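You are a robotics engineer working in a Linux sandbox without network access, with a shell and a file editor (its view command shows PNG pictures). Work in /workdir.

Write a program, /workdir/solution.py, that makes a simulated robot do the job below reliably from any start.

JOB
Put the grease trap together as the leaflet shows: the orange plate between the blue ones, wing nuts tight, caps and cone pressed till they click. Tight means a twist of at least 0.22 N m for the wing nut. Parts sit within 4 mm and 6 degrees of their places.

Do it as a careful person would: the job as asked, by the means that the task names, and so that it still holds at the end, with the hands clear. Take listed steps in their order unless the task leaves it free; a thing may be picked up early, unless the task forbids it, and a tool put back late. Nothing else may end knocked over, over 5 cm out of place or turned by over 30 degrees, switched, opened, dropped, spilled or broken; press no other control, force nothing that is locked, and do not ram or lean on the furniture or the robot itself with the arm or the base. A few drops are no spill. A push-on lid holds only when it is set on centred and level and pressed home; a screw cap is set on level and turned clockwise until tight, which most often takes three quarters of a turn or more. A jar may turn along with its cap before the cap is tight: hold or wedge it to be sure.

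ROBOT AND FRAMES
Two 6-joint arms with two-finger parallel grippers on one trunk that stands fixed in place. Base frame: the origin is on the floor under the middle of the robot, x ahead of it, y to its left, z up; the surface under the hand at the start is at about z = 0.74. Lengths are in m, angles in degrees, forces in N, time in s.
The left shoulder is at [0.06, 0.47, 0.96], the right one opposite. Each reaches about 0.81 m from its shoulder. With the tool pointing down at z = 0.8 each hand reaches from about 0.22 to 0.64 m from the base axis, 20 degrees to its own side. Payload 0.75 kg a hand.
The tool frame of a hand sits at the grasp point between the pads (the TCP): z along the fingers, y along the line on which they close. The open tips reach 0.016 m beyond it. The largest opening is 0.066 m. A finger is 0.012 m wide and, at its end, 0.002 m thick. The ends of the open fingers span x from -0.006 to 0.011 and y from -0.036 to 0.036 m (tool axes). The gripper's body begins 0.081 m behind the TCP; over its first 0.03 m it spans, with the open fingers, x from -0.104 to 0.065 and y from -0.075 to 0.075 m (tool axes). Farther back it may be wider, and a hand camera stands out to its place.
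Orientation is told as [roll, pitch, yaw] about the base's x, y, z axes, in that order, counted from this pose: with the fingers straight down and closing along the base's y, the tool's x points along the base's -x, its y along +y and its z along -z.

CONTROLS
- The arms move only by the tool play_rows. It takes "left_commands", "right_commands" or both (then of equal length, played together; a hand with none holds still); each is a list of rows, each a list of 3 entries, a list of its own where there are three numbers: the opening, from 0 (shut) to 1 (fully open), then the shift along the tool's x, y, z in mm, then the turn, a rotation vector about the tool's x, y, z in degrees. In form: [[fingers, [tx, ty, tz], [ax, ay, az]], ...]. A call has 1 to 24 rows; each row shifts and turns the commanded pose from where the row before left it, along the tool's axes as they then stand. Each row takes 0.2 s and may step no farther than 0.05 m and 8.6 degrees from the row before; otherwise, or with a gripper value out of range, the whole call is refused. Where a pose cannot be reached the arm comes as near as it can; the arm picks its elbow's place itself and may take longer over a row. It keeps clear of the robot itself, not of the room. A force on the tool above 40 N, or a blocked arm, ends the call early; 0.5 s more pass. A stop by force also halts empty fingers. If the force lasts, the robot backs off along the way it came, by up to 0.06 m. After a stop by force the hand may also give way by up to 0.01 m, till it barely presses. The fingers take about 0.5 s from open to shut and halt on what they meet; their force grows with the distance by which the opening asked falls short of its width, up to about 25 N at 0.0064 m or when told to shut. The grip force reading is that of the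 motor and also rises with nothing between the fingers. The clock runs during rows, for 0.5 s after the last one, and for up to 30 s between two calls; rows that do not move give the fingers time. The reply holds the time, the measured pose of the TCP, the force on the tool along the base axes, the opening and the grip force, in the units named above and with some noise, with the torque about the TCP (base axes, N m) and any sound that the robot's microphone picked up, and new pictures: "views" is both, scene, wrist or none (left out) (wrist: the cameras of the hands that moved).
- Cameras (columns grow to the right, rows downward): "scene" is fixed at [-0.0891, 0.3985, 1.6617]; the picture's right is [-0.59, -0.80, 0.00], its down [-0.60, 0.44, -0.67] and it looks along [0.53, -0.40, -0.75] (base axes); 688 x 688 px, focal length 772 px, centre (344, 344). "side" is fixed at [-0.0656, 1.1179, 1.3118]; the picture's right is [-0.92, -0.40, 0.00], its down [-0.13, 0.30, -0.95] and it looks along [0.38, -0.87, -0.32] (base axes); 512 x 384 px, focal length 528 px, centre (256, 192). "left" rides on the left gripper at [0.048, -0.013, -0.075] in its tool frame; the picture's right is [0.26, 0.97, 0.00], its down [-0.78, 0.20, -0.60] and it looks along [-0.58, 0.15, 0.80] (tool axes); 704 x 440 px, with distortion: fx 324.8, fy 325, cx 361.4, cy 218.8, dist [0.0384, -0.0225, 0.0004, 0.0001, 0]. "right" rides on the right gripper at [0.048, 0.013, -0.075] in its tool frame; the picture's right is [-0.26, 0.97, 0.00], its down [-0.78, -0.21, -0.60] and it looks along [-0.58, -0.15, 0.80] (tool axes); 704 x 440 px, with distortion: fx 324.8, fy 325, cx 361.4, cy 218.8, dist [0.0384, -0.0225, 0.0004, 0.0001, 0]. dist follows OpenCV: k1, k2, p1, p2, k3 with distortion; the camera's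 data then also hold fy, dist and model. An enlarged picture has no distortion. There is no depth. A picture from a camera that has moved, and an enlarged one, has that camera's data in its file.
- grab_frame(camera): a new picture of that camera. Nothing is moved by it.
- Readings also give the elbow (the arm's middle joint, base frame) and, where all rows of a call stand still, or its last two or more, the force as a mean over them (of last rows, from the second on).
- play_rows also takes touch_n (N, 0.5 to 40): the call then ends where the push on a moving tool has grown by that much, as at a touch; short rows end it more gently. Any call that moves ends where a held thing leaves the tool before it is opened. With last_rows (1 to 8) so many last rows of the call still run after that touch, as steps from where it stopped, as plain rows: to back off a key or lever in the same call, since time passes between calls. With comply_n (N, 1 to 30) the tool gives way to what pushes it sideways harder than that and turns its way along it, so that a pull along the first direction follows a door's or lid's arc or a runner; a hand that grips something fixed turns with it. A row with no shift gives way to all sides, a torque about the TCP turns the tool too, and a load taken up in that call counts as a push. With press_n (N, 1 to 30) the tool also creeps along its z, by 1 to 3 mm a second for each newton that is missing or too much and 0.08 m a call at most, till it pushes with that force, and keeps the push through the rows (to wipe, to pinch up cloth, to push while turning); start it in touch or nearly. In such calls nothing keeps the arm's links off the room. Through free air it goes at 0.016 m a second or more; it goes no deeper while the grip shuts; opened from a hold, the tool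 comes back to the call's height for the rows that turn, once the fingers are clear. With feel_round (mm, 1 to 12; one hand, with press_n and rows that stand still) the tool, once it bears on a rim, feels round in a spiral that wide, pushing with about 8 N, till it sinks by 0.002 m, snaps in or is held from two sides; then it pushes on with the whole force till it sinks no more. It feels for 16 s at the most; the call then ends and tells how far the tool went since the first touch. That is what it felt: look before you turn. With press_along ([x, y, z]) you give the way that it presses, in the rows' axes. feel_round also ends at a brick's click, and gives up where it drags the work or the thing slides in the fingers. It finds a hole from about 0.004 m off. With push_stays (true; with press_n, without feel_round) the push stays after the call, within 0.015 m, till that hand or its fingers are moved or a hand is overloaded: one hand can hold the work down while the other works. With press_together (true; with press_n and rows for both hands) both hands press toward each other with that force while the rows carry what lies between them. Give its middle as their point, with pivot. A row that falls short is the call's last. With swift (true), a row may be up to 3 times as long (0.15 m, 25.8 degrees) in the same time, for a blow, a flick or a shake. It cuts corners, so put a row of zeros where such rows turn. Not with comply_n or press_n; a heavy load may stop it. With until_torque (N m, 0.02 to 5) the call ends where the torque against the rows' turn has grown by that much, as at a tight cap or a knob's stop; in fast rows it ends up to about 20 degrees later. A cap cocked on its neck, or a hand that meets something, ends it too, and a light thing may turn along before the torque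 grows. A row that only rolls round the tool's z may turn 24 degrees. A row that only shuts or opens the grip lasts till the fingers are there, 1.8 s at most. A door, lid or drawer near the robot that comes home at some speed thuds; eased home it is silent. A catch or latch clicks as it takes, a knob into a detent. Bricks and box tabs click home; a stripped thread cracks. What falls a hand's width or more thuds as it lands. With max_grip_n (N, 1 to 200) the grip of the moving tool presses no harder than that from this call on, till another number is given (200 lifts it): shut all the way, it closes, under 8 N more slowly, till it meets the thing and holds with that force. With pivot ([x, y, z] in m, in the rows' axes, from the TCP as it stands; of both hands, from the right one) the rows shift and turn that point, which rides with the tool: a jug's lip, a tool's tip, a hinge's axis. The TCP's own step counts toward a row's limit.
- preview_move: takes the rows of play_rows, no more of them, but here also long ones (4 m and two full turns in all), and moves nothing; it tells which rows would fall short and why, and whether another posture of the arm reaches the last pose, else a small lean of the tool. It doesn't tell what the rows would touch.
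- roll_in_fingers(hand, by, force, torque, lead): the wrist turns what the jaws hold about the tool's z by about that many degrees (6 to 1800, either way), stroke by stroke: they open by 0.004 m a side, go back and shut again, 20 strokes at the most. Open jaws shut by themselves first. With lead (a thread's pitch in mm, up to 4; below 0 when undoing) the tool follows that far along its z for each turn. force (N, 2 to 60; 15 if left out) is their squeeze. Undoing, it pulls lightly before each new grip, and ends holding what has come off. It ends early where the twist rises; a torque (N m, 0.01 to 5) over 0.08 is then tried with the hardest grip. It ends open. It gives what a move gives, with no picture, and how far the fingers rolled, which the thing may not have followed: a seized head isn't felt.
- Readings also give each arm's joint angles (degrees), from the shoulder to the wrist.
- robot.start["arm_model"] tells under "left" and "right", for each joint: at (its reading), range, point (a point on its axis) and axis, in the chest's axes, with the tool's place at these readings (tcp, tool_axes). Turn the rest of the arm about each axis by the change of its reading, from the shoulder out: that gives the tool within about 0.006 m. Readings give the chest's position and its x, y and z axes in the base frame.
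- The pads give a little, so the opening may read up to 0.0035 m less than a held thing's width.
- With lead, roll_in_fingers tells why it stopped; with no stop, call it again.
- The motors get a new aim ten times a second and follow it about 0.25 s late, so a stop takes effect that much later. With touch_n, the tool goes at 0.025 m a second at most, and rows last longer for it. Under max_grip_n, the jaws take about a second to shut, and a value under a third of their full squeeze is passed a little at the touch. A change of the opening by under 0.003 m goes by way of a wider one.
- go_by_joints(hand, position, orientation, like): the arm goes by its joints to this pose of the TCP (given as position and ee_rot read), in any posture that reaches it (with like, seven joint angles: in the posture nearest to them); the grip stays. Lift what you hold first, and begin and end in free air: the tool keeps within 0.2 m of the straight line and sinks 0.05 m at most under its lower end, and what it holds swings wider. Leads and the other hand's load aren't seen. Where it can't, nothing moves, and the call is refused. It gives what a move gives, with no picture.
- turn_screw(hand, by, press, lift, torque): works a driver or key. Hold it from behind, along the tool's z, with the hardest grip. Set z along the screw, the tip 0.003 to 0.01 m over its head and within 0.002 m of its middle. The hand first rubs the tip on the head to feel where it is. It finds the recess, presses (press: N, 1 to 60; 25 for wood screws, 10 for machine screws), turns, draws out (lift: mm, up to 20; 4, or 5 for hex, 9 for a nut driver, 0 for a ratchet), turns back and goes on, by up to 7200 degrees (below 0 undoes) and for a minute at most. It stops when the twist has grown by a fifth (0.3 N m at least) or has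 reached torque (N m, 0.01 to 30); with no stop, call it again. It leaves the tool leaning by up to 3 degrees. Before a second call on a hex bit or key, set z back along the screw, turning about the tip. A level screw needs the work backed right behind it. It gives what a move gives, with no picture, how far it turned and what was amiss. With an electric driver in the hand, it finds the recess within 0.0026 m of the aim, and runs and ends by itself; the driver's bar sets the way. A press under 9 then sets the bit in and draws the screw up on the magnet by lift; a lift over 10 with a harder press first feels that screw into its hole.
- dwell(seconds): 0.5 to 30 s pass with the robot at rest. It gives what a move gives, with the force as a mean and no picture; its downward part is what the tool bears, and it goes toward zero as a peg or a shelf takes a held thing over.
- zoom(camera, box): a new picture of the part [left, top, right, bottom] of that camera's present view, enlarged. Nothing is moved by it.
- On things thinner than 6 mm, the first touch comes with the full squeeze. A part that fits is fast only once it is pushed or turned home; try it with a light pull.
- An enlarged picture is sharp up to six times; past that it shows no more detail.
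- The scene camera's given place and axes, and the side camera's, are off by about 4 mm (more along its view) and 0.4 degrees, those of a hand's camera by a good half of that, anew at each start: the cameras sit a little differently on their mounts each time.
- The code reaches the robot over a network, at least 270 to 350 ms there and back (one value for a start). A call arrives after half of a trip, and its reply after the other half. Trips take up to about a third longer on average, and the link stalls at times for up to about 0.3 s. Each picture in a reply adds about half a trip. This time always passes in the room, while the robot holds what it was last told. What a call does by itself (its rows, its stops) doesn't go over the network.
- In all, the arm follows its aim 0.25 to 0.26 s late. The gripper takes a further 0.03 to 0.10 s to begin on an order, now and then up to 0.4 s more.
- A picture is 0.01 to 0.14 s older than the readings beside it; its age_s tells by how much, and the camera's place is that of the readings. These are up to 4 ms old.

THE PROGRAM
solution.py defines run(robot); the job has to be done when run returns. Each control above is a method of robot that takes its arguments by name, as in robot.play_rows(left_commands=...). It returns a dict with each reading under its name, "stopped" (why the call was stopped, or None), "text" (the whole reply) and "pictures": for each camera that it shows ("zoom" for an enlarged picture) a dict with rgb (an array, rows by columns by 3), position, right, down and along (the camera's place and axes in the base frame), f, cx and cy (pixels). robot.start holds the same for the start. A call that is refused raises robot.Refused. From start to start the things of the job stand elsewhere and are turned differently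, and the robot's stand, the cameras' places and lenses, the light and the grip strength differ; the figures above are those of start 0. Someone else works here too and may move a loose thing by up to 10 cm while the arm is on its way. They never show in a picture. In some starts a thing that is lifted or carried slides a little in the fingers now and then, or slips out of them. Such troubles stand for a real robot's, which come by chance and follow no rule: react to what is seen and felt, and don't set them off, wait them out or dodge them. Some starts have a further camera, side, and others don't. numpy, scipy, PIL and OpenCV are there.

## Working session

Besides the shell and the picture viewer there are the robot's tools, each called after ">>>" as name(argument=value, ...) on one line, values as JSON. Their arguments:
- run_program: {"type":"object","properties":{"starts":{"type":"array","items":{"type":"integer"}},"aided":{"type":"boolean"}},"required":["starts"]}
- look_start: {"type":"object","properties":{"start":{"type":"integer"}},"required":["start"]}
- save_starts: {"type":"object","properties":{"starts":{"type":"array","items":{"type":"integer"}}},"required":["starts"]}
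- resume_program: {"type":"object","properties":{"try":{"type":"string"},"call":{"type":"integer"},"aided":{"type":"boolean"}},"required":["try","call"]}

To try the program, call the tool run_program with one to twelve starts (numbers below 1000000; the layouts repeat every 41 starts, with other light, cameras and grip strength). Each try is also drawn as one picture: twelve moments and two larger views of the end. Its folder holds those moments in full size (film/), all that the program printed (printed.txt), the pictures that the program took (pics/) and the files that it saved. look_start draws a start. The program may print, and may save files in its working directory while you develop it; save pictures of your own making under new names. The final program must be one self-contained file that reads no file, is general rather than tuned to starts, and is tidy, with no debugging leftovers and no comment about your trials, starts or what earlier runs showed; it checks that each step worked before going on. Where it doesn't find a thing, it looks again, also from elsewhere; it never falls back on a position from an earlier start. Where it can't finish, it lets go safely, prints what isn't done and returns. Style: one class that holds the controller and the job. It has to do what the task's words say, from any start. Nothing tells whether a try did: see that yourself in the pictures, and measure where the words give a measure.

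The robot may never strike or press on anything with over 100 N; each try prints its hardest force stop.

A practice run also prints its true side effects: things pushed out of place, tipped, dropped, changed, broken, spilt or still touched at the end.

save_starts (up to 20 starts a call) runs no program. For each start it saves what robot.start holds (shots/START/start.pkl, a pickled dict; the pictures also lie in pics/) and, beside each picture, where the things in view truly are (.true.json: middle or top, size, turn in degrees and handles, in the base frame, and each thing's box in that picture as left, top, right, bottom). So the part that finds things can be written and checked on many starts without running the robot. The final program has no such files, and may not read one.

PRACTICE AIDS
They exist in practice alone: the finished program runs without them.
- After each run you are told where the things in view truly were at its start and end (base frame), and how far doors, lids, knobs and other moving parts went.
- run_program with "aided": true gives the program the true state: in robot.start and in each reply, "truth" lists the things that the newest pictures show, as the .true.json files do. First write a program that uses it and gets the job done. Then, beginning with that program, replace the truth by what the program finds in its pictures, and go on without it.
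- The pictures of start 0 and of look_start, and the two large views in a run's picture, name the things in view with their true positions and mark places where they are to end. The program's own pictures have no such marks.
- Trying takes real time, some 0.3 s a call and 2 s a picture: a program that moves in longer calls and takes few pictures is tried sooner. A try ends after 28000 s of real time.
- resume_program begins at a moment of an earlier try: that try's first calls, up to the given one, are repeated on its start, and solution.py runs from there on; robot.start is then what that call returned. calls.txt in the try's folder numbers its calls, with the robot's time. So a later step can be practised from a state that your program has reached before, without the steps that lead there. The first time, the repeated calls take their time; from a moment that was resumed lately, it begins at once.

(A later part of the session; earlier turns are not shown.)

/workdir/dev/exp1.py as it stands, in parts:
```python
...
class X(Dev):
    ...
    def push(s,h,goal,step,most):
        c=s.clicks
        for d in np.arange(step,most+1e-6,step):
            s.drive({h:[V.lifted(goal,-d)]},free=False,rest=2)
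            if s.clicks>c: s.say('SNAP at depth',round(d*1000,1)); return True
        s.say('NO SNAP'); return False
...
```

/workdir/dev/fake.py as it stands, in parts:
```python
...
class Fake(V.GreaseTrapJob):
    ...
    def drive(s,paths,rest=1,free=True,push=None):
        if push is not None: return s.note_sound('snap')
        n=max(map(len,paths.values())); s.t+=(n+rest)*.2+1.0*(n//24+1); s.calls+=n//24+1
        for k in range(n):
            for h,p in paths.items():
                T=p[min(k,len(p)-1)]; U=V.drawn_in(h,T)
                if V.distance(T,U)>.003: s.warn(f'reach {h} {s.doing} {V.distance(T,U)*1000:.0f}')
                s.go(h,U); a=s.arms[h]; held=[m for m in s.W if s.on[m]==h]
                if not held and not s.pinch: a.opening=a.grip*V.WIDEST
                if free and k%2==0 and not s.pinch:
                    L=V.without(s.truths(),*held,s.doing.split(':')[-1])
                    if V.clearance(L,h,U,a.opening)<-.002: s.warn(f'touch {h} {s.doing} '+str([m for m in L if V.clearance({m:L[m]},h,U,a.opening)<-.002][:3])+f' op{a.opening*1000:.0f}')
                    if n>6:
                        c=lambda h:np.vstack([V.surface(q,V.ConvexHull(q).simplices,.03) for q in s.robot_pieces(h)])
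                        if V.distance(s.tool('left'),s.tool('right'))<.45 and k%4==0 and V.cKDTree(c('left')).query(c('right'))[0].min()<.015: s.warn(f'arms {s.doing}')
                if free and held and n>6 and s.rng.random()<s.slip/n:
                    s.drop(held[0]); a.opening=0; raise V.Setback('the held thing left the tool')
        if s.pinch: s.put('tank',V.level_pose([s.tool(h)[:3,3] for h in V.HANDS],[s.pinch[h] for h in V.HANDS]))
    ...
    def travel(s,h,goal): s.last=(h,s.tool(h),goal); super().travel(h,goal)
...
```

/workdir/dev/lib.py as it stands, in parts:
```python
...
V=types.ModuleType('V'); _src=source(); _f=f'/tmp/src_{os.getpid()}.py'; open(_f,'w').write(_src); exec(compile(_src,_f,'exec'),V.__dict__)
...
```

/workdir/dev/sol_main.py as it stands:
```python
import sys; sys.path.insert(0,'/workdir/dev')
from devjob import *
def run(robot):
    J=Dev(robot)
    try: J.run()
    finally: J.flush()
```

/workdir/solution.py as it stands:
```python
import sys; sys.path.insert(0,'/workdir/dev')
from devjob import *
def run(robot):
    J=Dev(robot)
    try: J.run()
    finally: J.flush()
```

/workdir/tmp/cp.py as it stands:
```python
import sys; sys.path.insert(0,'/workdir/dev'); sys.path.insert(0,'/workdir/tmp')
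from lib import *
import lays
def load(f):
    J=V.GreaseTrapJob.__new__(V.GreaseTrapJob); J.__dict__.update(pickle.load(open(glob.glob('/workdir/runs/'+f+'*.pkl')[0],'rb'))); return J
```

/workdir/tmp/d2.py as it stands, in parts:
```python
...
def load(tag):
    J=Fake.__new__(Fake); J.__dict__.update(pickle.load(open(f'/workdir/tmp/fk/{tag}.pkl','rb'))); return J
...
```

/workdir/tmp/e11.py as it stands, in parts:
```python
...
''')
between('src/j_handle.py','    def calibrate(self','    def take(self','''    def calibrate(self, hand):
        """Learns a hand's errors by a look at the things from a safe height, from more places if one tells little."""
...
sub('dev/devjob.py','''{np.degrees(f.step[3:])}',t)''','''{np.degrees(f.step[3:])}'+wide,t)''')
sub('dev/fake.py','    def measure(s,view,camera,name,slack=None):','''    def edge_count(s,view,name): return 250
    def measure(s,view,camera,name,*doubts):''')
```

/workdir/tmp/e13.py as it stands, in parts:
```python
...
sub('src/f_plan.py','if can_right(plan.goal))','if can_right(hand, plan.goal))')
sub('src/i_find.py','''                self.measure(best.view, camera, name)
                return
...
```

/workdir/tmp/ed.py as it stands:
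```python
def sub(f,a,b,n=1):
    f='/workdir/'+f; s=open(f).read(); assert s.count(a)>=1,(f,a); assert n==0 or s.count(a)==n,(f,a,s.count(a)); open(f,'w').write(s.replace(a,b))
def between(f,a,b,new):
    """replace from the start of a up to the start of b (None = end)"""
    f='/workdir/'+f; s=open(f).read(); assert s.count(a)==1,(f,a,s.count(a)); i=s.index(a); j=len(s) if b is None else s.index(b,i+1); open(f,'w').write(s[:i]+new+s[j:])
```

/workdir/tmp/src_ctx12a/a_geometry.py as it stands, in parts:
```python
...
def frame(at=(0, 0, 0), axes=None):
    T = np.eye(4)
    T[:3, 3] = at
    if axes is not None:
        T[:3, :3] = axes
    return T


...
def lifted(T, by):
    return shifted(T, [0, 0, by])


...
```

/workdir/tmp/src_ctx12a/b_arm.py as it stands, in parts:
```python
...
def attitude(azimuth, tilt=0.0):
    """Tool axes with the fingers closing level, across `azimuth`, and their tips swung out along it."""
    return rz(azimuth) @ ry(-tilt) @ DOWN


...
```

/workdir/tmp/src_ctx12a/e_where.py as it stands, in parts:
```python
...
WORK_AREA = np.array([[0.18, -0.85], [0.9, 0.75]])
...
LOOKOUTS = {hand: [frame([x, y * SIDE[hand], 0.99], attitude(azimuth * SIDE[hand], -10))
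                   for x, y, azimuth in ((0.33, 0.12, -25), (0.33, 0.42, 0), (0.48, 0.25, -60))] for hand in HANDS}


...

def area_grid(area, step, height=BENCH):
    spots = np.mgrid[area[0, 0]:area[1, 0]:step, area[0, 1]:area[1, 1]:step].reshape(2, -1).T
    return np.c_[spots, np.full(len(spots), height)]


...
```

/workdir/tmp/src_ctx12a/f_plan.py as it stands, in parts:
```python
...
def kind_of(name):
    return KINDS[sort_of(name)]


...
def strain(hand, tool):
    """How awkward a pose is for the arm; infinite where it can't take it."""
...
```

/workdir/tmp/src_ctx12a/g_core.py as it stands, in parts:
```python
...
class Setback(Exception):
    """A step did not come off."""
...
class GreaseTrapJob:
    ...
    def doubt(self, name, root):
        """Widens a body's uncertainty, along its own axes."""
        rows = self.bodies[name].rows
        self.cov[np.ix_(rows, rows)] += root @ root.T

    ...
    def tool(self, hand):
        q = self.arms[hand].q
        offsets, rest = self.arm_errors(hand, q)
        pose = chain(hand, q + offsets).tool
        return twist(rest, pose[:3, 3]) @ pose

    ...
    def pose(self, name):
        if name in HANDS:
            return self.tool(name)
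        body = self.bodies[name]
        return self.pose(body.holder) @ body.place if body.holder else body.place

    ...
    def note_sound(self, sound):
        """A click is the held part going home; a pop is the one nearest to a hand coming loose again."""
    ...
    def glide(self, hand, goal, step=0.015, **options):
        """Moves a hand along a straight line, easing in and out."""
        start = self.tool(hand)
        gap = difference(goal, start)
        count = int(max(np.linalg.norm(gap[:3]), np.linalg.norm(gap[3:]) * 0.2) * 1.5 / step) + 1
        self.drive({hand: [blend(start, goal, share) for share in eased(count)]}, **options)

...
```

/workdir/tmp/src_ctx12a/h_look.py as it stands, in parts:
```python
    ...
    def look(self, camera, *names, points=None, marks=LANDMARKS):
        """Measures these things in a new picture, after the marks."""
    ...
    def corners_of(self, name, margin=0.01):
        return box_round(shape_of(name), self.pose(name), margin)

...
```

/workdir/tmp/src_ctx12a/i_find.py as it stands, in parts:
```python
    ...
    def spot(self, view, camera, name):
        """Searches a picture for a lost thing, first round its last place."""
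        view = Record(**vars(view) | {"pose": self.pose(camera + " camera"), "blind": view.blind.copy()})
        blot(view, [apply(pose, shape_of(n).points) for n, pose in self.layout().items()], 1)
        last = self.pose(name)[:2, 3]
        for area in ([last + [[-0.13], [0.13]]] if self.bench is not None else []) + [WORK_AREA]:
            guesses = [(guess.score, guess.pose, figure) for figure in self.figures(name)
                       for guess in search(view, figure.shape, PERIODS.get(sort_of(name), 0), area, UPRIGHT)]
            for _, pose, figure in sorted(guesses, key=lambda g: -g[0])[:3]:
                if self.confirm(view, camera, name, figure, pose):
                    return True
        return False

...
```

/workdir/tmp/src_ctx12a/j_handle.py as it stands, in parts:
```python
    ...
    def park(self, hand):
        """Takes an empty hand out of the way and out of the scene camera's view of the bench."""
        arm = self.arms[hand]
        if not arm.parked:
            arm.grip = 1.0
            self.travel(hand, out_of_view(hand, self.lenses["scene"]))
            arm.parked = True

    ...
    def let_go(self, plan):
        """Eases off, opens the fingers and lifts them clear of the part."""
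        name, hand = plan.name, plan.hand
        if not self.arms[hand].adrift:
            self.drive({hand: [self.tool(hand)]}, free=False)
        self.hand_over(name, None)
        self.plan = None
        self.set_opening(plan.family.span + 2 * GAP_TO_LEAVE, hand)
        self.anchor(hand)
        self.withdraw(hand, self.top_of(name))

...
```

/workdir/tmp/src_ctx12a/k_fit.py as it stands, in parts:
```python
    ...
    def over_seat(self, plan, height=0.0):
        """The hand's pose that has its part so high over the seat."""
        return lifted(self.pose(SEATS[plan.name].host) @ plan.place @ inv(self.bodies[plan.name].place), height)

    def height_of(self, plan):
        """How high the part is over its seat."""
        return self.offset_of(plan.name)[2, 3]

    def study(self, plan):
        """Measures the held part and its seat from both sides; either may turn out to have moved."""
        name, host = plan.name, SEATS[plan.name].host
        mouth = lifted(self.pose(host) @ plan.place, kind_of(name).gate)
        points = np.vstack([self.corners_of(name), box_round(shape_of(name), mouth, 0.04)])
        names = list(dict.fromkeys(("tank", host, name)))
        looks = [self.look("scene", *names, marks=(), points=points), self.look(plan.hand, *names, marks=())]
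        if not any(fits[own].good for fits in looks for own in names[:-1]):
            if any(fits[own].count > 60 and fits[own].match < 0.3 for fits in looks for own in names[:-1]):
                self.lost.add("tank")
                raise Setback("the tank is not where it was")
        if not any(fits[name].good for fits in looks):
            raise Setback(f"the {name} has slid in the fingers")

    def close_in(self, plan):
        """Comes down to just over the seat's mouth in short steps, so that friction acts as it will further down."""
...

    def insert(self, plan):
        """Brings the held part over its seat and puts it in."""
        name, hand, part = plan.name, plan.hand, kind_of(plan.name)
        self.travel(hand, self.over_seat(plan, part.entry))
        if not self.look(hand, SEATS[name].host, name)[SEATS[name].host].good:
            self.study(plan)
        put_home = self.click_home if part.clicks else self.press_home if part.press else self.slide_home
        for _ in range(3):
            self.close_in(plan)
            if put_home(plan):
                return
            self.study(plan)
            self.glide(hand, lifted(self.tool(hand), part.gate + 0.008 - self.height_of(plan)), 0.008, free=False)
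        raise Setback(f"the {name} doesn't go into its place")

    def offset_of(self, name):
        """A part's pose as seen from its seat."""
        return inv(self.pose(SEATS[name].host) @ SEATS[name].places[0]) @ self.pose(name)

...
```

```bash
cd /workdir/tmp; cat > e13a.py <<'E'
from ed import *
sub('src/e_where.py','''                   for x, y, azimuth in ((0.33, 0.12, -25), (0.33, 0.42, 0), (0.48, 0.25, -60))] for hand in HANDS}
''','''                   for x, y, azimuth in ((0.33, 0.12, -25), (0.33, 0.42, 0), (0.48, 0.25, -60), (0.33, 0.45, -75),
                                         (0.33, 0.55, 25))] for hand in HANDS}
''')
sub('src/e_where.py','''def area_grid(''','''def watch_post(hand, tank):
    """A pose at a hand's own end of the tank from which its camera sees in under the lid."""
    return frame(tank[:3, 3] + [-0.09, 0.26 * SIDE[hand], 0.18], attitude(-75 * SIDE[hand], 15))


def area_grid(''')
sub('src/i_find.py','''        """Searches a picture for a lost thing, first round its last place."""
''','''        """Searches a picture for a lost thing, first round its last place or, for a part, in front of the tank."""
''')
sub('src/i_find.py','''        last = self.pose(name)[:2, 3]
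        for area in ([last + [[-0.13], [0.13]]] if self.bench is not None else []) + [WORK_AREA]:
''','''        areas = [WORK_AREA]
        if self.bench is not None:
            areas.insert(0, self.pose(name)[:2, 3] + [[-0.13], [0.13]])
        elif name in SEATS and "tank" not in self.lost:
            areas.insert(0, np.minimum(WORK_AREA, [self.corners_of("tank")[:, 0].max(), math.inf]))
        for area in areas:
''')
sub('src/j_handle.py','''        """Eases off, opens the fingers and lifts them clear of the part."""
        name, hand = plan.name, plan.hand
        if not self.arms[hand].adrift:
            self.drive({hand: [self.tool(hand)]}, free=False)
''','''        """Eases off, but not so far as to pull on a clicked part, opens the fingers and lifts them clear."""
        name, hand = plan.name, plan.hand
        if not self.arms[hand].adrift:
            self.drive({hand: [self.tool(hand)]}, free=False, push=[0, 0, -4] if name in self.clicked else None)
''')
sub('src/j_handle.py','''        name, hand = plan.name, plan.hand
        self.travel(hand, lifted(plan.goal @ inv(self.bodies[name].place), kind_of(name).rise))
''','''        name, hand = plan.name, plan.hand
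        self.park(OTHER[hand])
        self.travel(hand, lifted(plan.goal @ inv(self.bodies[name].place), kind_of(name).rise))
''')
sub('src/k_fit.py','''        """Measures the held part and its seat from both sides; either may turn out to have moved."""
''','''        """Measures the held part and its seat from several sides; either may turn out to have moved."""
''')
sub('src/k_fit.py','''        looks = [self.look("scene", *names, marks=(), points=points), self.look(plan.hand, *names, marks=())]
''','''        looks = [self.look("scene", *names, marks=(), points=points)]
        looks += [self.look(hand, *names, marks=()) for hand in (plan.hand, OTHER[plan.hand])
                  if not self.arms[hand].parked]
''')
between('src/k_fit.py','    def insert(self, plan):','    def offset_of(','''    def carry_in(self, plan):
        """Brings the held part over its seat; as the lid hides the tank from its own hand, the other one watches."""
        name, hand, host = plan.name, plan.hand, SEATS[plan.name].host
        if name == "lid":
            self.look("scene", host, points=self.corners_of(host), marks=())
        self.travel(hand, self.over_seat(plan, kind_of(name).entry))
        if name == "lid":
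            self.study(plan)
            self.travel(OTHER[hand], watch_post(OTHER[hand], self.pose(host)))
            self.look(OTHER[hand], host, name)
        elif not self.look(hand, host, name)[host].good:
            self.study(plan)

    def insert(self, plan):
        """Puts the held part into its seat, measuring anew after each miss."""
        name, hand, part = plan.name, plan.hand, kind_of(plan.name)
        put_home = self.click_home if part.clicks else self.press_home if part.press else self.slide_home
        self.carry_in(plan)
        for _ in range(3):
            self.close_in(plan)
            if put_home(plan):
                return
            self.doubt("tank", JOLT / 2)
            self.study(plan)
            self.glide(hand, lifted(self.tool(hand), part.gate + 0.008 - self.height_of(plan)), 0.008, free=False)
        raise Setback(f"the {name} doesn't go into its place")

''')
sub('dev/fake.py',"if push is not None: return s.note_sound('snap')","if push is not None and push[2]<-5: return s.note_sound('snap')")
E
cat ed.py; python e13a.py; cd ..; sed -n '/def carry_in/,/def offset_of/p' src/k_fit.py
```

```text
def sub(f,a,b,n=1):
    f='/workdir/'+f; s=open(f).read(); assert s.count(a)>=1,(f,a); assert n==0 or s.count(a)==n,(f,a,s.count(a)); open(f,'w').write(s.replace(a,b))
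def between(f,a,b,new):
    """replace from the start of a up to the start of b (None = end)"""
    f='/workdir/'+f; s=open(f).read(); assert s.count(a)==1,(f,a,s.count(a)); i=s.index(a); j=len(s) if b is None else s.index(b,i+1); open(f,'w').write(s[:i]+new+s[j:])
    def carry_in(self, plan):
        """Brings the held part over its seat; as the lid hides the tank from its own hand, the other one watches."""
        name, hand, host = plan.name, plan.hand, SEATS[plan.name].host
        if name == "lid":
            self.look("scene", host, points=self.corners_of(host), marks=())
        self.travel(hand, self.over_seat(plan, kind_of(name).entry))
        if name == "lid":
            self.study(plan)
            self.travel(OTHER[hand], watch_post(OTHER[hand], self.pose(host)))
            self.look(OTHER[hand], host, name)
        elif not self.look(hand, host, name)[host].good:
            self.study(plan)

    def insert(self, plan):
        """Puts the held part into its seat, measuring anew after each miss."""
        name, hand, part = plan.name, plan.hand, kind_of(plan.name)
        put_home = self.click_home if part.clicks else self.press_home if part.press else self.slide_home
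        self.carry_in(plan)
        for _ in range(3):
            self.close_in(plan)
            if put_home(plan):
                return
            self.doubt("tank", JOLT / 2)
            self.study(plan)
            self.glide(hand, lifted(self.tool(hand), part.gate + 0.008 - self.height_of(plan)), 0.008, free=False)
        raise Setback(f"the {name} doesn't go into its place")

    def offset_of(self, name):
```

```bash
cd /workdir/tmp; cat > t46.py <<'E'
from cp import *
for h in V.HANDS:
    print(h,[round(V.strain(h,T),2) for T in V.LOOKOUTS[h]])
    for x in (.29,.375,.46):
        for y in (-.085,.02,.12): print(round(V.strain(h,V.watch_post(h,V.frame([x,y,.74]))),2),end=' ')
    print()
E
OMP_NUM_THREADS=1 python t46.py; cd ..; OMP_NUM_THREADS=1 P=2 timeout 560 python dev/fake.py 1 0 0 > tmp/fk_13a.txt; cut -c1-200 tmp/fk_13a.txt
```

```text
left [np.float64(0.07), np.float64(0.05), np.float64(0.08), np.float64(0.18), np.float64(0.05)]
0.11 0.15 0.27 0.15 0.21 0.32 0.18 0.25 0.34 
right [np.float64(0.07), np.float64(0.05), np.float64(0.08), np.float64(0.18), np.float64(0.05)]
0.21 0.13 0.11 0.28 0.18 0.13 0.3 0.22 0.16 
1/1 ok t1314 c605 p112 cpu16 >basket:l0 >pipe:r10 >cap:r10 >nut in:l20 >cone:r0 HAUL[0.38 0.02]@278
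0/1 ok t1333 c621 p116 cpu17 >basket:l0 >pipe:r28 >cap:r10 >nut in:l0 >nut out:r20 >cone:r0 HAUL[0.38 0.02]@319
2/1 ok t1341 c624 p116 cpu17 >basket:l10 >pipe:l49 >cap:r20 >nut in:l20 >nut out:r20 >cone:r0 HAUL[0.39 0.02]@312
3/1 ok t1308 c605 p112 cpu18 >pipe:r35 >cap:r20 >nut in:l20 >nut out:r10 >cone:r0 HAUL[0.38 0.02]@267
4/1 ok t1390 c649 p120 cpu17 >basket:l0 >pipe:r35 >cap:r10 >nut in:l0 >nut out:r20 >cone:r0 >vent:r0 HAUL[0.38 0.02]@359
5/1 ok t1320 c621 p116 cpu16 >basket:l0 >pipe:r10 >cap:r20 >nut in:l0 >cone:r0 >nut out:r0 HAUL[0.38 0.02]@308
6/1 ok t1289 c602 p112 cpu15 >basket:l0 >cap:r20 >nut in:l20 >cone:r0 >nut out:r10 HAUL[0.43 0.02]@267
7/1 ok t1299 c603 p112 cpu15 >basket:l0 >cap:r10 >nut in:l20 >cone:r0 >nut out:r0 HAUL[0.38 0.02]@272
8/1 ok t1346 c623 p116 cpu16 >basket:l28 >pipe:r49 >cap:r28 >nut in:l39 >nut out:r10 >cone:r0 HAUL[ 0.43 -0.01]@336
9/1 ok t1286 c602 p112 cpu19 >basket:l0 >cap:r28 >nut in:l10 >nut out:r0 >cone:r0 HAUL[0.39 0.02]@278
10/1 ok t1271 c597 p112 cpu14 >cap:r20 >nut in:l0 >nut out:r39 >cone:r0 >vent:r0 HAUL[0.39 0.02]@261
11/1 ok t1284 c601 p112 cpu21 >basket:l0 >cap:r10 >nut in:l10 >cone:r10 >nut out:r0 HAUL[0.38 0.02]@281
12/1 ok t1342 c613 p112 cpu14 >basket:l0 >pipe:r0 >cap:r10 >nut in:l35 >cone:r0 HAUL[0.39 0.02]@291
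13/1 ok t1252 c595 p112 cpu16 >basket:l0 >pipe:r0 >cap:r0 >nut in:r0 >nut in:l0 HAUL[0.36 0.02]@246
14/1 ok t1383 c647 p120 cpu17 >basket:l0 >pipe:r10 >cap:r20 >nut in:l28 >cone:r0 >vent:r10 >nut out:r0 HAUL[0.38 0.02]@361
15/1 ok t1299 c602 p112 cpu14 >basket:l0 >cap:r28 >nut in:l10 >nut out:r20 >cone:r0 HAUL[0.38 0.02]@287
16/1 ok t1305 c606 p112 cpu14 >basket:l0 >pipe:r10 >cap:r10 >nut in:l39 >cone:r10 HAUL[0.39 0.02]@279
17/1 ok t1367 c630 p116 cpu16 >basket:l0 >pipe:r20 >cap:r28 >nut in:l20 >nut out:r0 >cone:r0 HAUL[0.39 0.02]@326
18/1 ok t1277 c586 p108 cpu21 >basket:l0 >cap:r28 >nut in:l20 >cone:r0 HAUL[0.38 0.02]@244
19/1 ok t1298 c616 p116 cpu16 >basket:l10 >cap:r0 >nut in:r10 >nut in:l20 >nut out:r20 >cone:r0 HAUL[0.43 0.02]@293
20/1 ok t1381 c642 p120 cpu16 >basket:l0 >pipe:r49 >cap:r20 >nut in:l10 >nut out:r39 >cone:r0 >vent:r0 HAUL[0.39 0.02]@370
21/1 ok t1261 c598 p112 cpu18 >basket:l0 >cap:r20 >nut in:l10 >nut out:r0 >cone:r0 HAUL[0.39 0.02]@260
22/1 ok t1243 c583 p108 cpu16 >cap:r10 >nut in:l0 >nut out:r0 >cone:r0 HAUL[0.38 0.02]@229
23/1 ok t1306 c615 p116 cpu18 >pipe:r35 >cap:r10 >nut in:l0 >nut out:r0 >cone:r0 >vent:r0 HAUL[0.38 0.02]@289
24/1 ok t1291 c604 p112 cpu23 >basket:l10 >pipe:l0 >cap:r10 >nut in:l39 >cone:r0 HAUL[0.39 0.02]@273
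25/1 ok t1398 c632 p116 cpu20 >pipe:r49 >cap:r20 >nut in:l10 >nut out:r0 >cone:r0 >vent:r0 HAUL[0.38 0.02]@333
26/1 ok t1382 c632 p116 cpu18 >basket:l0 >pipe:r20 >cap:r10 >nut in:l39 >nut out:r28 >cone:r0 HAUL[0.39 0.01]@341
27/1 ok t1260 c599 p112 cpu20 >basket:l0 >cap:r20 >nut in:l10 >nut out:r0 >cone:r0 HAUL[0.38 0.02]@257
28/1 ok t1311 c617 p116 cpu21 >basket:l0 >pipe:r10 >cap:r20 >nut in:l28 >nut out:r0 >cone:r0 HAUL[0.38 0.02]@300
29/1 ok t1263 c597 p112 cpu22 >basket:l0 >cap:r20 >nut in:l10 >nut out:r0 >cone:r0 HAUL[0.39 0.02]@257
30/1 ok t1314 c609 p112 cpu22 >basket:l0 >cap:r0 >nut in:l0 >cone:r0 >nut out:r0 HAUL[0.38 0.02]@289
31/1 ok t1351 c613 p112 cpu21 >basket:l0 >cap:r10 >nut in:l10 >nut out:r0 >cone:r0 HAUL[0.38 0.02]@301
32/1 ok t1311 c622 p116 cpu15 >basket:l0 >pipe:r10 >cap:r10 >nut in:l10 >nut out:r10 >cone:r0 HAUL[0.39 0.02]@300
33/1 ok t1322 c620 p116 cpu17 >basket:l0 >pipe:r10 >cap:r20 >nut in:l10 >nut out:r28 >cone:r0 HAUL[0.39 0.02]@305
34/1 ok t1344 c613 p112 cpu15 >basket:l0 >pipe:r10 >cap:r20 >nut in:l39 >cone:r0 HAUL[0.39 0.02]@291
35/1 ok t1283 c601 p112 cpu15 >basket:l0 >cap:r0 >nut in:l28 >lid:r0 >nut out:r0 HAUL[0.43 0.02]@258
36/1 ok t1284 c595 p108 cpu19 >cap:r35 >nut in:l0 >nut out:r0 >cone:r10 HAUL[0.39 0.02]@238
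37/1 ok t1337 c620 p116 cpu16 >basket:l0 >pipe:r42 >cap:r20 >nut in:l20 >nut out:r0 >cone:r0 HAUL[0.39 0.02]@309
38/1 ok t1334 c620 p116 cpu15 >basket:l0 >pipe:r28 >cap:r20 >nut in:l20 >nut out:r0 >cone:r0 HAUL[0.39 0.02]@311
39/1 ok t1302 c602 p112 cpu16 >cap:r0 >nut in:l0 >nut out:r0 >cone:r0 >vent:r0 HAUL[0.38 0.02]@270
40/1 ok t1244 c596 p112 cpu17 >cap:r20 >nut in:l0 >nut out:r0 >cone:r0 >vent:r0 HAUL[0.39 0.02]@250
ok 41.0 of 41 mean time 1312.8146341463414
```

```bash
cd /workdir; cmp solution.py dev/sol_main.py && echo wrapper; ls runs/043_start78/cp_4*; cp -r src tmp/src_ctx13a
```

```text
wrapper
runs/043_start78/cp_400_t768.0_weir.json
runs/043_start78/cp_400_t768.0_weir.pkl
runs/043_start78/cp_430_t851.0_pipe.json
runs/043_start78/cp_430_t851.0_pipe.pkl
runs/043_start78/cp_459_t903.9_cap.json
runs/043_start78/cp_459_t903.9_cap.pkl
```

>>> resume_program(try="043_start78", call=459)

```text
start 78: the program ran to its end; ended at 1637 s after 311 calls; force stops 0; side effects: none; picture: runs/044_start78/film.png
truly, at the start (base frame, m): baffle plate middle [0.658, 0.238, 0.801], turned -93.0 degrees; weir plate middle [0.661, 0.293, 0.801], turned -93.0 degrees; baffle plate middle [0.655, 0.183, 0.801], turned -93.0 degrees; scrap basket middle [0.394, 0.037, 0.774], turned -89.0 degrees; standpipe middle [0.44, 0.138, 0.782], turned 105.0 degrees; trap lid middle [0.47, -0.507, 0.756], turned -95.0 degrees; pipe cap middle [0.451, -0.125, 0.748], turned 96.0 degrees; wing nut middle [0.386, -0.068, 0.752], turned -121.0 degrees; wing nut middle [0.366, -0.148, 0.752], turned 95.0 degrees; inlet cone middle [0.451, -0.226, 0.768], turned 120.0 degrees; vent cap middle [0.459, -0.298, 0.749], turned 92.0 degrees; grease trap tank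 middle [0.585, -0.1, 0.808], turned -90.0 degrees
truly, at the end (base frame, m): baffle plate middle [0.38, -0.039, 0.801], turned -88.0 degrees; weir plate middle [0.379, 0.009, 0.801], turned -88.0 degrees; baffle plate middle [0.376, 0.06, 0.801], turned -89.0 degrees; scrap basket middle [0.376, 0.11, 0.818], turned -89.0 degrees; standpipe middle [0.381, -0.083, 0.79], turned 171.0 degrees; trap lid middle [0.379, 0.016, 0.875], turned -88.0 degrees; pipe cap middle [0.381, -0.083, 0.83], turned -35.0 degrees; wing nut middle [0.374, 0.167, 0.876], turned 109.0 degrees; wing nut middle [0.382, -0.137, 0.876], turned -133.0 degrees; inlet cone middle [0.376, 0.109, 0.892], turned -32.0 degrees; vent cap middle [0.382, -0.082, 0.873], turned 117.0 degrees
resuming /workdir/runs/043_start78/cp_459_t903.9_cap.pkl
Setback: the vent hasn't clicked in
Setback: the cap can't be taken up
Setback: the cap can't be taken up
Setback: the cap can't be taken up
Setback: the cap can't be taken up
Setback: the cap can't be taken up
Setback: the cap can't be taken up
Setback: the cap can't be taken up
Setback: the cap can't be taken up
Not done: cap
```

```bash
cd /workdir; awk '/INSERT lid/{f=1} f{print} /RESTS/{if(f)exit}' runs/044_start78/log.txt | cut -c1-170; echo; awk '/TAKE vent/{f=1} f{print}' runs/044_start78/log.txt | cut -c1-200 | head -120
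```

```text
[467 t921 r28] INSERT lid
[468 t921 r31] picture v087_scene.jpg
[468 t921 r31]    tank       ok  m0.80 n108 s30 step [-1.24  3.24  0.37] [-0.    0.09 -0.12] 
[470 t931 r50]  drive r 34 to [0.39 0.02 0.92] miss [-3.15 -0.06 -3.79] [-0.3  0.5  0.4] F [-2.3 -1.7 -0.8] op 15.8 {'rest': 2}
[471 t931 r53] picture v088_scene.jpg
[471 t931 r53]    tank       ok  m0.49 n113 s6 step [-0.58 -0.02 -0.16] [-0.13  0.02 -0.02] 
[471 t931 r53]    lid        ok  m0.77 n299 s3 step [ 0.8  -0.09 -0.22] [ 0.4   0.53 -0.17] 
[472 t931 r57] picture v089_right.jpg
[472 t931 r57]    lid        ok  m0.73 n213 s1 step [-0.07  0.15 -0.12] [-0.21  0.   -0.06] 
[473 t938 r68]  drive l 18 to [0.29 0.28 0.92] miss [1.91 1.59 0.86] [ 0.  -0.2  0. ] F [-2.9  1.9  0.6] op 66.0 {'rest': 2}
[474 t938 r70] picture v090_left.jpg
[474 t938 r70]    rack       ok  m0.79 n364 s2 step [-1.14 -1.41 -1.  ] [ 0.   -0.03 -0.19] 
[474 t938 r70]    tank       ok  m0.71 n169 s31 step [ 1.04  1.25 -1.16] [0.78 0.08 0.07] 
[474 t938 r70]    lid        ok  m0.73 n432 s12 step [-0.26  0.91  0.89] [-0.6  -0.06  0.13] 
[475 t940 r74]  drive r  1 to [0.39 0.02 0.92] miss [ 0.33 -0.35 -2.95] [-0.2  0.3 -0.1] F [10.8 14.3 -3.8] op 15.8 
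[476 t940 r77] picture v091_scene.jpg
[476 t940 r77]    tank       ok  m0.50 n90 s14 step [-0.62 -0.46 -0.35] [-0.2   0.01  0.14] 
[476 t940 r77]    lid        ok  m0.83 n303 s3 step [0.32 0.05 0.23] [ 0.09  0.11 -0.13] 
[477 t940 r80] picture v092_right.jpg
[477 t940 r80]    lid        ok  m0.74 n215 s0 step [-0.03  0.05 -0.03] [-0.01  0.01 -0.04] 
[478 t940 r82] picture v093_left.jpg
[478 t940 r82]    tank       ok  m0.70 n178 s18 step [ 0.57  0.25 -0.25] [ 0.52 -0.05  0.13] 
[478 t940 r83]    lid        ok  m0.70 n429 s11 step [-0.8   0.06  0.64] [-0.27 -0.07  0.15] 
[479 t944 r86]  drive r  1 to [0.39 0.02 0.91] miss [ 0.57 -0.15 -0.95] [-0.1 -0.1  0.2] F [11.7 14.9 -2.7] op 15.8 
[480 t945 r88]  drive r  1 to [0.39 0.02 0.91] miss [-0.02 -1.33 -2.  ] [-0.3  0.1 -0.1] F [10.9 13.  -3.5] op 15.8 
[481 t946 r91]  drive r  1 to [0.39 0.02 0.91] miss [0.68 0.74 1.11] [ 0.3 -0.3 -0.3] F [ 0.9  2.7 -1.3] op 15.8 
[482 t948 r94]  drive r  1 to [0.39 0.02 0.91] miss [-0.54 -0.13  0.83] [-0.  -0.1  0.1] F [-4.7 -5.9 -3.2] op 15.8 
[483 t949 r96]  drive r  1 to [0.39 0.02 0.91] miss [-1.72 -0.02  0.17] [-0.1  0.1  0.2] F [-4.8 -6.4 -2.3] op 15.8 {'free': False}
[484 t950 r99]  drive r  1 to [0.39 0.02 0.9 ] miss [-1.61 -0.23  2.27] [-0.1  0.1  0.2] F [-2.3 -3.2  0.1] op 15.8 {'free': False}
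[485 t951 r102]  drive r  1 to [0.39 0.02 0.9 ] miss [-1.    0.27  3.47] [-0.1  0.1  0.1] F [0.4 0.9 1. ] op 15.8 {'free': False}
[486 t953 r104]  drive r  1 to [0.39 0.02 0.9 ] miss [-0.68  0.46  3.69] [ 0.  -0.1  0.1] F [1.4 1.1 0.6] op 15.8 {'free': False}
[487 t954 r107]  drive r  1 to [0.39 0.02 0.89] miss [-0.37  0.55  4.02] [ 0.  -0.1  0.1] F [1.2 1.1 1.7] op 15.8 {'free': False}
[488 t955 r109]  drive r  1 to [0.39 0.02 0.9 ] miss [-0.57  0.36  2.49] [-0.1 -0.1  0.1] F [0.4 0.8 1. ] op 15.8 {'free': False}
[489 t956 r111]  drive r  1 to [0.39 0.02 0.89] miss [-0.96 -0.74  2.26] [-0.2 -0.1  0.1] F [2.2 3.1 0.1] op 15.8 {'free': False}
[490 t958 r113]  drive r  1 to [0.39 0.02 0.89] miss [-0.54 -0.24  3.06] [-0.2 -0.1  0.2] F [0.3 1.  0.7] op 15.8 {'free': False}
[491 t959 r116]  drive r  1 to [0.39 0.02 0.89] miss [-0.72 -0.35  3.06] [-0.1 -0.2  0.2] F [1.5 0.9 2.1] op 15.8 {'free': False}
[492 t960 r119]  drive r  1 to [0.39 0.02 0.88] miss [-0.31 -0.16  5.16] [-0.1 -0.2  0.2] F [-1.2 -1.5  5.6] op 15.8 {'free': False}
[493 t962 r123]  drive r  1 to [0.39 0.02 0.88] miss [0.54 1.28 7.95] [ 0.5 -0.4  0.1] F [1.  0.7 6.8] op 15.8 {'free': False}
[493 t962 r123] RESTS 1.8

[699 t1477 r1146] TAKE vent right tilt 0 cost 1.0
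[702 t1490 r1162]  drive r 37 to [ 0.47 -0.29  0.81] miss [4.17 1.57 5.81] [ 0.2 -0.8  0. ] F [1.8 0.9 4.1] op 66.0 {'rest': 2}
[703 t1490 r1164] picture v132_right.jpg
[703 t1490 r1164]    vent       ok  m0.86 n169 s9 step [-0.36 -0.66  0.31] [-0.14  0.87 -0.23] 
[704 t1493 r1167]  drive r  4 to [ 0.47 -0.29  0.78] miss [0.68 0.17 0.89] [ 0.1 -0.1  0.1] F [1.9 1.6 3.7] op 49.9 
[705 t1495 r1169]  drive r  3 to [ 0.47 -0.29  0.76] miss [-0.6  -0.64 -1.62] [ 0.1 -0.1  0. ] F [2.  1.1 4.1] op 49.9 
[706 t1496 r1172]  opening 0 [34.0]
[707 t1499 r1177]  drive r  5 to [ 0.47 -0.29  0.79] miss [-1.66 -1.64 -2.22] [-0.4  0.5  0.1] F [-0.3 -0.2 -6.7] op 34.0 {'rest': 2}
[708 t1499 r1179] picture v133_right.jpg
[708 t1499 r1179]    vent       ok  m0.90 n135 s2 step [-1.16 -0.36 -0.76] [-0.04  1.32 -0.04] 
[708 t1499 r1179] INSERT vent
[710 t1506 r1195]  drive r 23 to [ 0.39 -0.07  0.91] miss [ 0.67 -0.44  1.45] [-0.   0.3 -0.3] F [0.9 1.1 3.5] op 34.0 {'rest': 2}
[711 t1506 r1197] picture v134_right.jpg
[711 t1506 r1198]    rack       ok  m0.75 n642 s1 step [0.3  0.42 0.18] [-0.02 -0.21 -0.01] 
[711 t1506 r1198]    lid        ok  m0.71 n208 s3 step [-0.2  -0.83  0.07] [ 0.01 -0.21  0.19] 
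[711 t1506 r1198]    vent       ok  m0.68 n135 s1 step [-0.09 -0.18  0.07] [-0.21  0.28  0.12] 
[712 t1508 r1201]  drive r  1 to [ 0.39 -0.07  0.9 ] miss [0.18 0.27 0.39] [ 0.1  0.3 -0.2] F [ 8.2  9.1 -0.7] op 34.0 
[713 t1508 r1203] picture v135_scene.jpg
[713 t1508 r1203]    tank       ok  m0.74 n41 s2 step [ 0.54 -0.14  0.07] [-0.07 -0.02  0.01] 
[713 t1508 r1203]    lid        ok  m0.84 n251 s8 step [-0.11  0.52  0.12] [-0.21  0.12 -0.15] 
[713 t1508 r1203]    vent       ok  m0.74 n84 s6 step [ 0.08  0.23 -0.18] [ 0.17 -0.64  0.13] 
[714 t1508 r1206] picture v136_right.jpg
[714 t1508 r1206]    lid        ok  m0.68 n189 s3 step [-0.04  0.03  0.21] [ 0.19 -0.05  0.17] 
[714 t1508 r1206]    vent       ok  m0.68 n134 s1 step [ 0.12  0.06 -0.2 ] [ 0.05 -0.01 -0.12] 
[715 t1511 r1210]  drive r  1 to [ 0.39 -0.07  0.9 ] miss [-0.52 -0.09  0.53] [-0.  -0.2  0.3] F [-5.  -5.4  0.1] op 34.0 
[716 t1512 r1212]  drive r  1 to [ 0.39 -0.07  0.9 ] miss [-0.22  0.3  -1.  ] [-0.1  0.   0.1] F [-0.2  0.2  2. ] op 34.0 
[717 t1514 r1215]  drive r  1 to [ 0.39 -0.07  0.9 ] miss [-0.32 -0.11 -0.  ] [-0.1  0.   0.1] F [4.6 7.3 1. ] op 34.0 
[718 t1515 r1218]  drive r  1 to [ 0.39 -0.07  0.89] miss [-0.53 -0.22 -1.66] [ 0.1 -0.2  0.1] F [2.4 2.6 3. ] op 34.0 {'free': False}
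[719 t1516 r1222]  drive r  1 to [ 0.39 -0.07  0.89] miss [-0.54  0.28 -0.27] [-0.  -0.2  0.1] F [-7.5 -8.6 -0.5] op 34.0 {'free': False}
[720 t1518 r1226]  drive r  1 to [ 0.39 -0.07  0.89] miss [-0.53 -0.04 -0.73] [ 0.3 -0.3  0.1] F [2.6 2.6 3.1] op 34.0 {'free': False}
[721 t1519 r1231]  drive r  1 to [ 0.39 -0.07  0.88] miss [-0.64  0.07  1.04] [ 0.1 -0.2  0.1] F [-5.1 -6.6  1.2] op 34.0 {'free': False}
[722 t1520 r1235]  drive r  1 to [ 0.39 -0.07  0.88] miss [-0.64  0.26  1.74] [ 0.1 -0.2  0.1] F [-2.3 -3.1  4.4] op 34.0 {'free': False}
[723 t1521 r1239]  drive r  1 to [ 0.39 -0.07  0.88] miss [-0.33  0.56  3.05] [ 0.2 -0.3  0.1] F [-3.6 -3.6  5.9] op 34.0 {'free': False}
[724 t1523 r1246]   !! play_rows None {'heard': 'snap'}
[724 t1523 r1246]  drive r  1 to [ 0.39 -0.07  0.88] miss [ 0.21 -0.41  0.83] [ 0.2 -0.1 -0.2] F [ 1.2  0.2 14.4] op 34.0 {'rest': 2, 'free': False, 'push': [0, 0, -6]}
[724 t1523 r1246] RESTS -0.1
[725 t1524 r1251]   !! play_rows None {'heard': 'pop'}
[725 t1524 r1251]  drive r  1 to [ 0.39 -0.07  0.88] miss [-0.2  -0.    0.03] [ 0.2 -0.1 -0. ] F [6.  6.6 7.4] op 34.0 {'free': False, 'push': [0, 0, -4]}
[726 t1525 r1256]   !! play_rows None {'heard': 'snap'}
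[726 t1525 r1256]  opening 43.6 [43.9]
[727 t1527 r1261]  drive r  5 to [ 0.39 -0.07  0.91] miss [-0.09 -0.33 -3.34] [-0.2  0.2 -0. ] F [-0.1  0.8 -5.6] op 43.9 
[728 t1529 r1263]  drive r  3 to [ 0.39 -0.07  0.93] miss [-0.48 -0.17 -1.27] [-0.   0.1 -0.1] F [ 0.7  1.7 -5.6] op 65.8 {'rest': 2}
[729 t1529 r1265] picture v137_right.jpg
[729 t1529 r1265]    rack       ok  m0.76 n618 s1 step [ 0.24  0.23 -0.34] [-0.04 -0.06 -0.05] 
[729 t1529 r1265]    lid        ok  m0.63 n293 s0 step [-0.11 -0.09  0.32] [0.05 0.07 0.03] 
[729 t1529 r1266]    vent       ok  m0.61 n172 s4 step [ 0.26  0.24 -0.98] [-0.49  0.12  0.02] 
[729 t1529 r1266] SETBACK the vent hasn't clicked in
[730 t1532 r1268] CHECKPOINT setback
[730 t1532 r1268] RECOVER
[730 t1532 r1269] TAKE vent right tilt 0 cost 2.0
[731 t1535 r1273]  drive r  5 to [ 0.39 -0.07  0.93] miss [0.04 0.   1.63] [ 0.4 -0.2 -0.4] F [ -7.8 -10.6  -3.1] op 65.8 {'rest': 2}
[732 t1535 r1275] picture v138_right.jpg
[732 t1535 r1275]    rack       ok  m0.77 n603 s1 step [ 0.21  0.31 -0.12] [-0.04 -0.06 -0.05] 
[732 t1535 r1275]    lid        ok  m0.66 n337 s1 step [-0.07 -0.26  0.51] [0.02 0.06 0.01] 
[732 t1535 r1276]    vent       ok  m0.66 n167 s3 step [ 0.1   0.24 -0.38] [ 0.84 -0.11  0.  ] 
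[733 t1538 r1278]  drive r  3 to [ 0.39 -0.07  0.9 ] miss [0.69 0.27 1.75] [-0.1 -0.1 -0.1] F [1.5 1.9 3.3] op 50.1 
[734 t1540 r1280]  drive r  3 to [ 0.39 -0.07  0.88] miss [ 0.01 -0.11  0.49] [-0.   0.   0.1] F [0.9 1.1 2.7] op 50.1 
[735 t1541 r1283]  opening 0 [34.8]
[736 t1543 r1289]   !! play_rows None {'heard': 'pop'}
[736 t1543 r1289]  drive r  5 to [ 0.39 -0.07  0.92] miss [-0.98 -0.57 -2.59] [-0.1  0.2 -0. ] F [ 0.3  0.1 -4.9] op 34.8 {'rest': 2}
[737 t1543 r1291] picture v139_right.jpg
[737 t1543 r1291]    rack       ok  m0.76 n338 s1 step [ 0.34  0.44 -0.51] [-0.01 -0.11  0.02] 
[737 t1543 r1291]    lid        ok  m0.66 n291 s2 step [-0.15 -0.76  0.51] [0.11 0.02 0.07] 
[737 t1543 r1291]    vent       ok  m0.63 n140 s3 step [-0.24 -0.76  0.79] [-2.86  0.97 -0.11] 
[738 t1545 r1295] CHECKPOINT cone
[738 t1545 r1295] INSERT vent
[739 t1548 r1299]  drive r  5 to [ 0.39 -0.07  0.91] miss [ 0.89 -0.14  0.32] [ 0.  -0.1  0.2] F [ 9.9 12.5 -0.4] op 34.8 {'rest': 2}
[740 t1548 r1301] picture v140_right.jpg
[740 t1548 r1301]    rack       ok  m0.76 n627 s0 step [ 0.27  0.16 -0.08] [-0.02 -0.06 -0.04] 
[740 t1548 r1301]    lid        ok  m0.71 n208 s3 step [-0.27  0.15 -0.33] [ 0.02 -0.25 -0.03] 
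[740 t1548 r1301]    vent       ok  m0.66 n140 s1 step [-0.02  0.17 -0.09] [0.45 0.13 0.17] 
[741 t1550 r1304]  drive r  1 to [ 0.39 -0.07  0.91] miss [ 0.77 -0.34  1.93] [ 0.4 -0.1 -0.1] F [1.4 1.2 4.1] op 34.8 
[742 t1550 r1306] picture v141_scene.jpg
[742 t1550 r1307]    tank       ok  m0.56 n36 s2 step [0.46 0.06 0.08] [-0.09  0.03  0.01] 
[742 t1550 r1307]    lid        ok  m0.85 n262 s8 step [-0.07  0.65  0.01] [-0.22  0.15 -0.17] 
[742 t1550 r1307]    vent       ok  m0.74 n91 s7 step [ 0.09  0.12 -0.41] [ 0.39 -0.68 -0.03] 
[743 t1550 r1309] picture v142_right.jpg
[743 t1550 r1310]    lid        ok  m0.67 n194 s3 step [ 0.06 -0.06  0.27] [ 0.07 -0.2   0.04] 
[743 t1550 r1310]    vent       ok  m0.68 n139 s1 step [ 0.09  0.13 -0.16] [0.03 0.04 0.02] 
[744 t1553 r1313]  drive r  1 to [ 0.39 -0.07  0.9 ] miss [-1.41 -0.21 -1.65] [-0.2  0.1  0.1] F [ -7.5 -10.3  -2.1] op 34.8 
[745 t1554 r1315]  drive r  1 to [ 0.39 -0.07  0.9 ] miss [-1.1  -0.22  0.85] [-0.2  0.1  0. ] F [-3.9 -4.6  1.4] op 34.8 
[746 t1555 r1317]  drive r  1 to [ 0.39 -0.07  0.9 ] miss [0.51 1.07 1.  ] [ 0.  -0.1  0. ] F [-1.7 -0.2  3.1] op 34.8 
[747 t1556 r1320]  drive r  1 to [ 0.39 -0.07  0.9 ] miss [ 0.52  0.96 -0.76] [ 0.3 -0.2  0.1] F [ 9.7 12.2 -1.6] op 34.8 
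[748 t1558 r1322]  drive r  1 to [ 0.39 -0.07  0.9 ] miss [ 0.52  0.86 -0.56] [ 0.3 -0.2  0.1] F [ 2.1  2.7 -3. ] op 34.8 
[749 t1559 r1324]  drive r  1 to [ 0.39 -0.07  0.9 ] miss [-1.2  -1.33 -0.29] [-0.3  0.2 -0.1] F [-3.6 -4.6 -3.5] op 34.8 
[750 t1560 r1327]  drive r  1 to [ 0.39 -0.07  0.9 ] miss [-0.19 -0.24  0.86] [-0.   0.  -0.1] F [-7.7 -8.   0. ] op 34.8 
[751 t1562 r1330]  drive r  1 to [ 0.39 -0.07  0.9 ] miss [0.71 0.95 1.25] [ 0.2 -0.2 -0.1] F [2.1 2.4 4. ] op 34.8 {'free': False}
[752 t1563 r1332]  drive r  1 to [ 0.39 -0.07  0.89] miss [0.42 0.74 1.96] [ 0.3 -0.2 -0. ] F [1.  1.9 2.8] op 34.8 {'free': False}
[753 t1564 r1335]  drive r  1 to [ 0.39 -0.07  0.89] miss [0.52 0.54 4.06] [ 0.3 -0.2 -0. ] F [-1.2 -0.4  7.2] op 34.8 {'free': False}
[754 t1567 r1346]   !! play_rows stopped in row 4 (right hand): it sank and bears again, or is held from two sides; the commanded pose is now the measured one {'the right tool went since the first tou
[754 t1567 r1346] PRESS 9 height -0.8 clicked {'cone', 'vent'} [-0.2   1.1   2.1   0.13 -0.13  0.01]
[754 t1567 r1346] RESTS -0.8
[755 t1569 r1348]  opening 43.6 [43.7]
[757 t1572 r1352]  drive r  5 to [ 0.39 -0.07  0.91] miss [ 0.04  0.28 -0.92] [ 0.1 -0.1 -0.1] F [ 0.3  1.1 -4.9] op 43.7 
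[758 t1574 r1355]  drive r  3 to [ 0.39 -0.07  0.93] miss [-0.75 -0.62 -0.41] [-0.1 -0.1  0. ] F [ 0.7  1.6 -5.3] op 65.9 {'rest': 2}
[759 t1575 r1356] CHECKPOINT vent
[759 t1575 r1362] SETBACK the cap can't be taken up
[760 t1581 r1369] CHECKPOINT setback
[760 t1581 r1369] RECOVER
[760 t1581 r1374] SETBACK the cap can't be taken up
[761 t1587 r1381] CHECKPOINT setback
[761 t1587 r1381] RECOVER
[761 t1587 r1386] SETBACK the cap can't be taken up
[762 t1593 r1392] CHECKPOINT setback
[762 t1593 r1392] RECOVER
[762 t1593 r1397] SETBACK the cap can't be taken up
[763 t1599 r1405] CHECKPOINT setback
[763 t1599 r1405] RECOVER
[763 t1599 r1410] SETBACK the cap can't be taken up
[764 t1605 r1418] CHECKPOINT setback
[764 t1605 r1418] RECOVER
[764 t1605 r1423] SETBACK the cap can't be taken up
[765 t1611 r1430] CHECKPOINT setback
[765 t1611 r1430] RECOVER
[765 t1611 r1435] SETBACK the cap can't be taken up
[766 t1617 r1443] CHECKPOINT setback
[766 t1617 r1443] RECOVER
[766 t1617 r1448] SETBACK the cap can't be taken up
[767 t1623 r1455] CHECKPOINT setback
[767 t1623 r1455] RECOVER
```

View /workdir/runs/044_start78/v093_left.jpg

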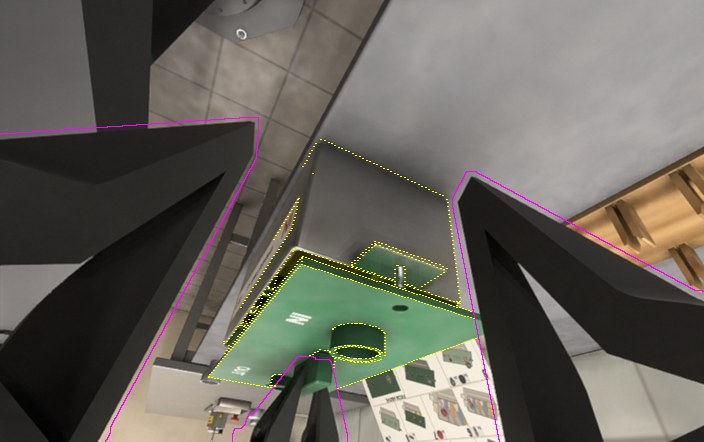

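```bash
cd /workdir; cat runs/04*/log.txt runs/03*/log.txt | grep -o "'heard': '[^']*'" | sort | uniq -c; for s in 042_start72 043_start78 043_start83 043_start79; do python - <<E
import pickle,glob,sys
sys.path.insert(0,'/workdir/dev'); from lib import *
d=pickle.load(open(sorted(glob.glob('/workdir/runs/$s/cp_*surveyed.pkl'))[0],'rb')); print(d['bodies']['scene camera'].place[:3,3])
E
done
```

```text
      7 'heard': 'pop'
     72 'heard': 'snap'
      8 'heard': 'thud'
      1 'heard': 'thud, thud'
[ 0.26 -1.01  1.51]
[-0.2  -1.17  1.67]
[-0.23 -1.19  1.64]
[ 0.33 -0.9   1.55]
```

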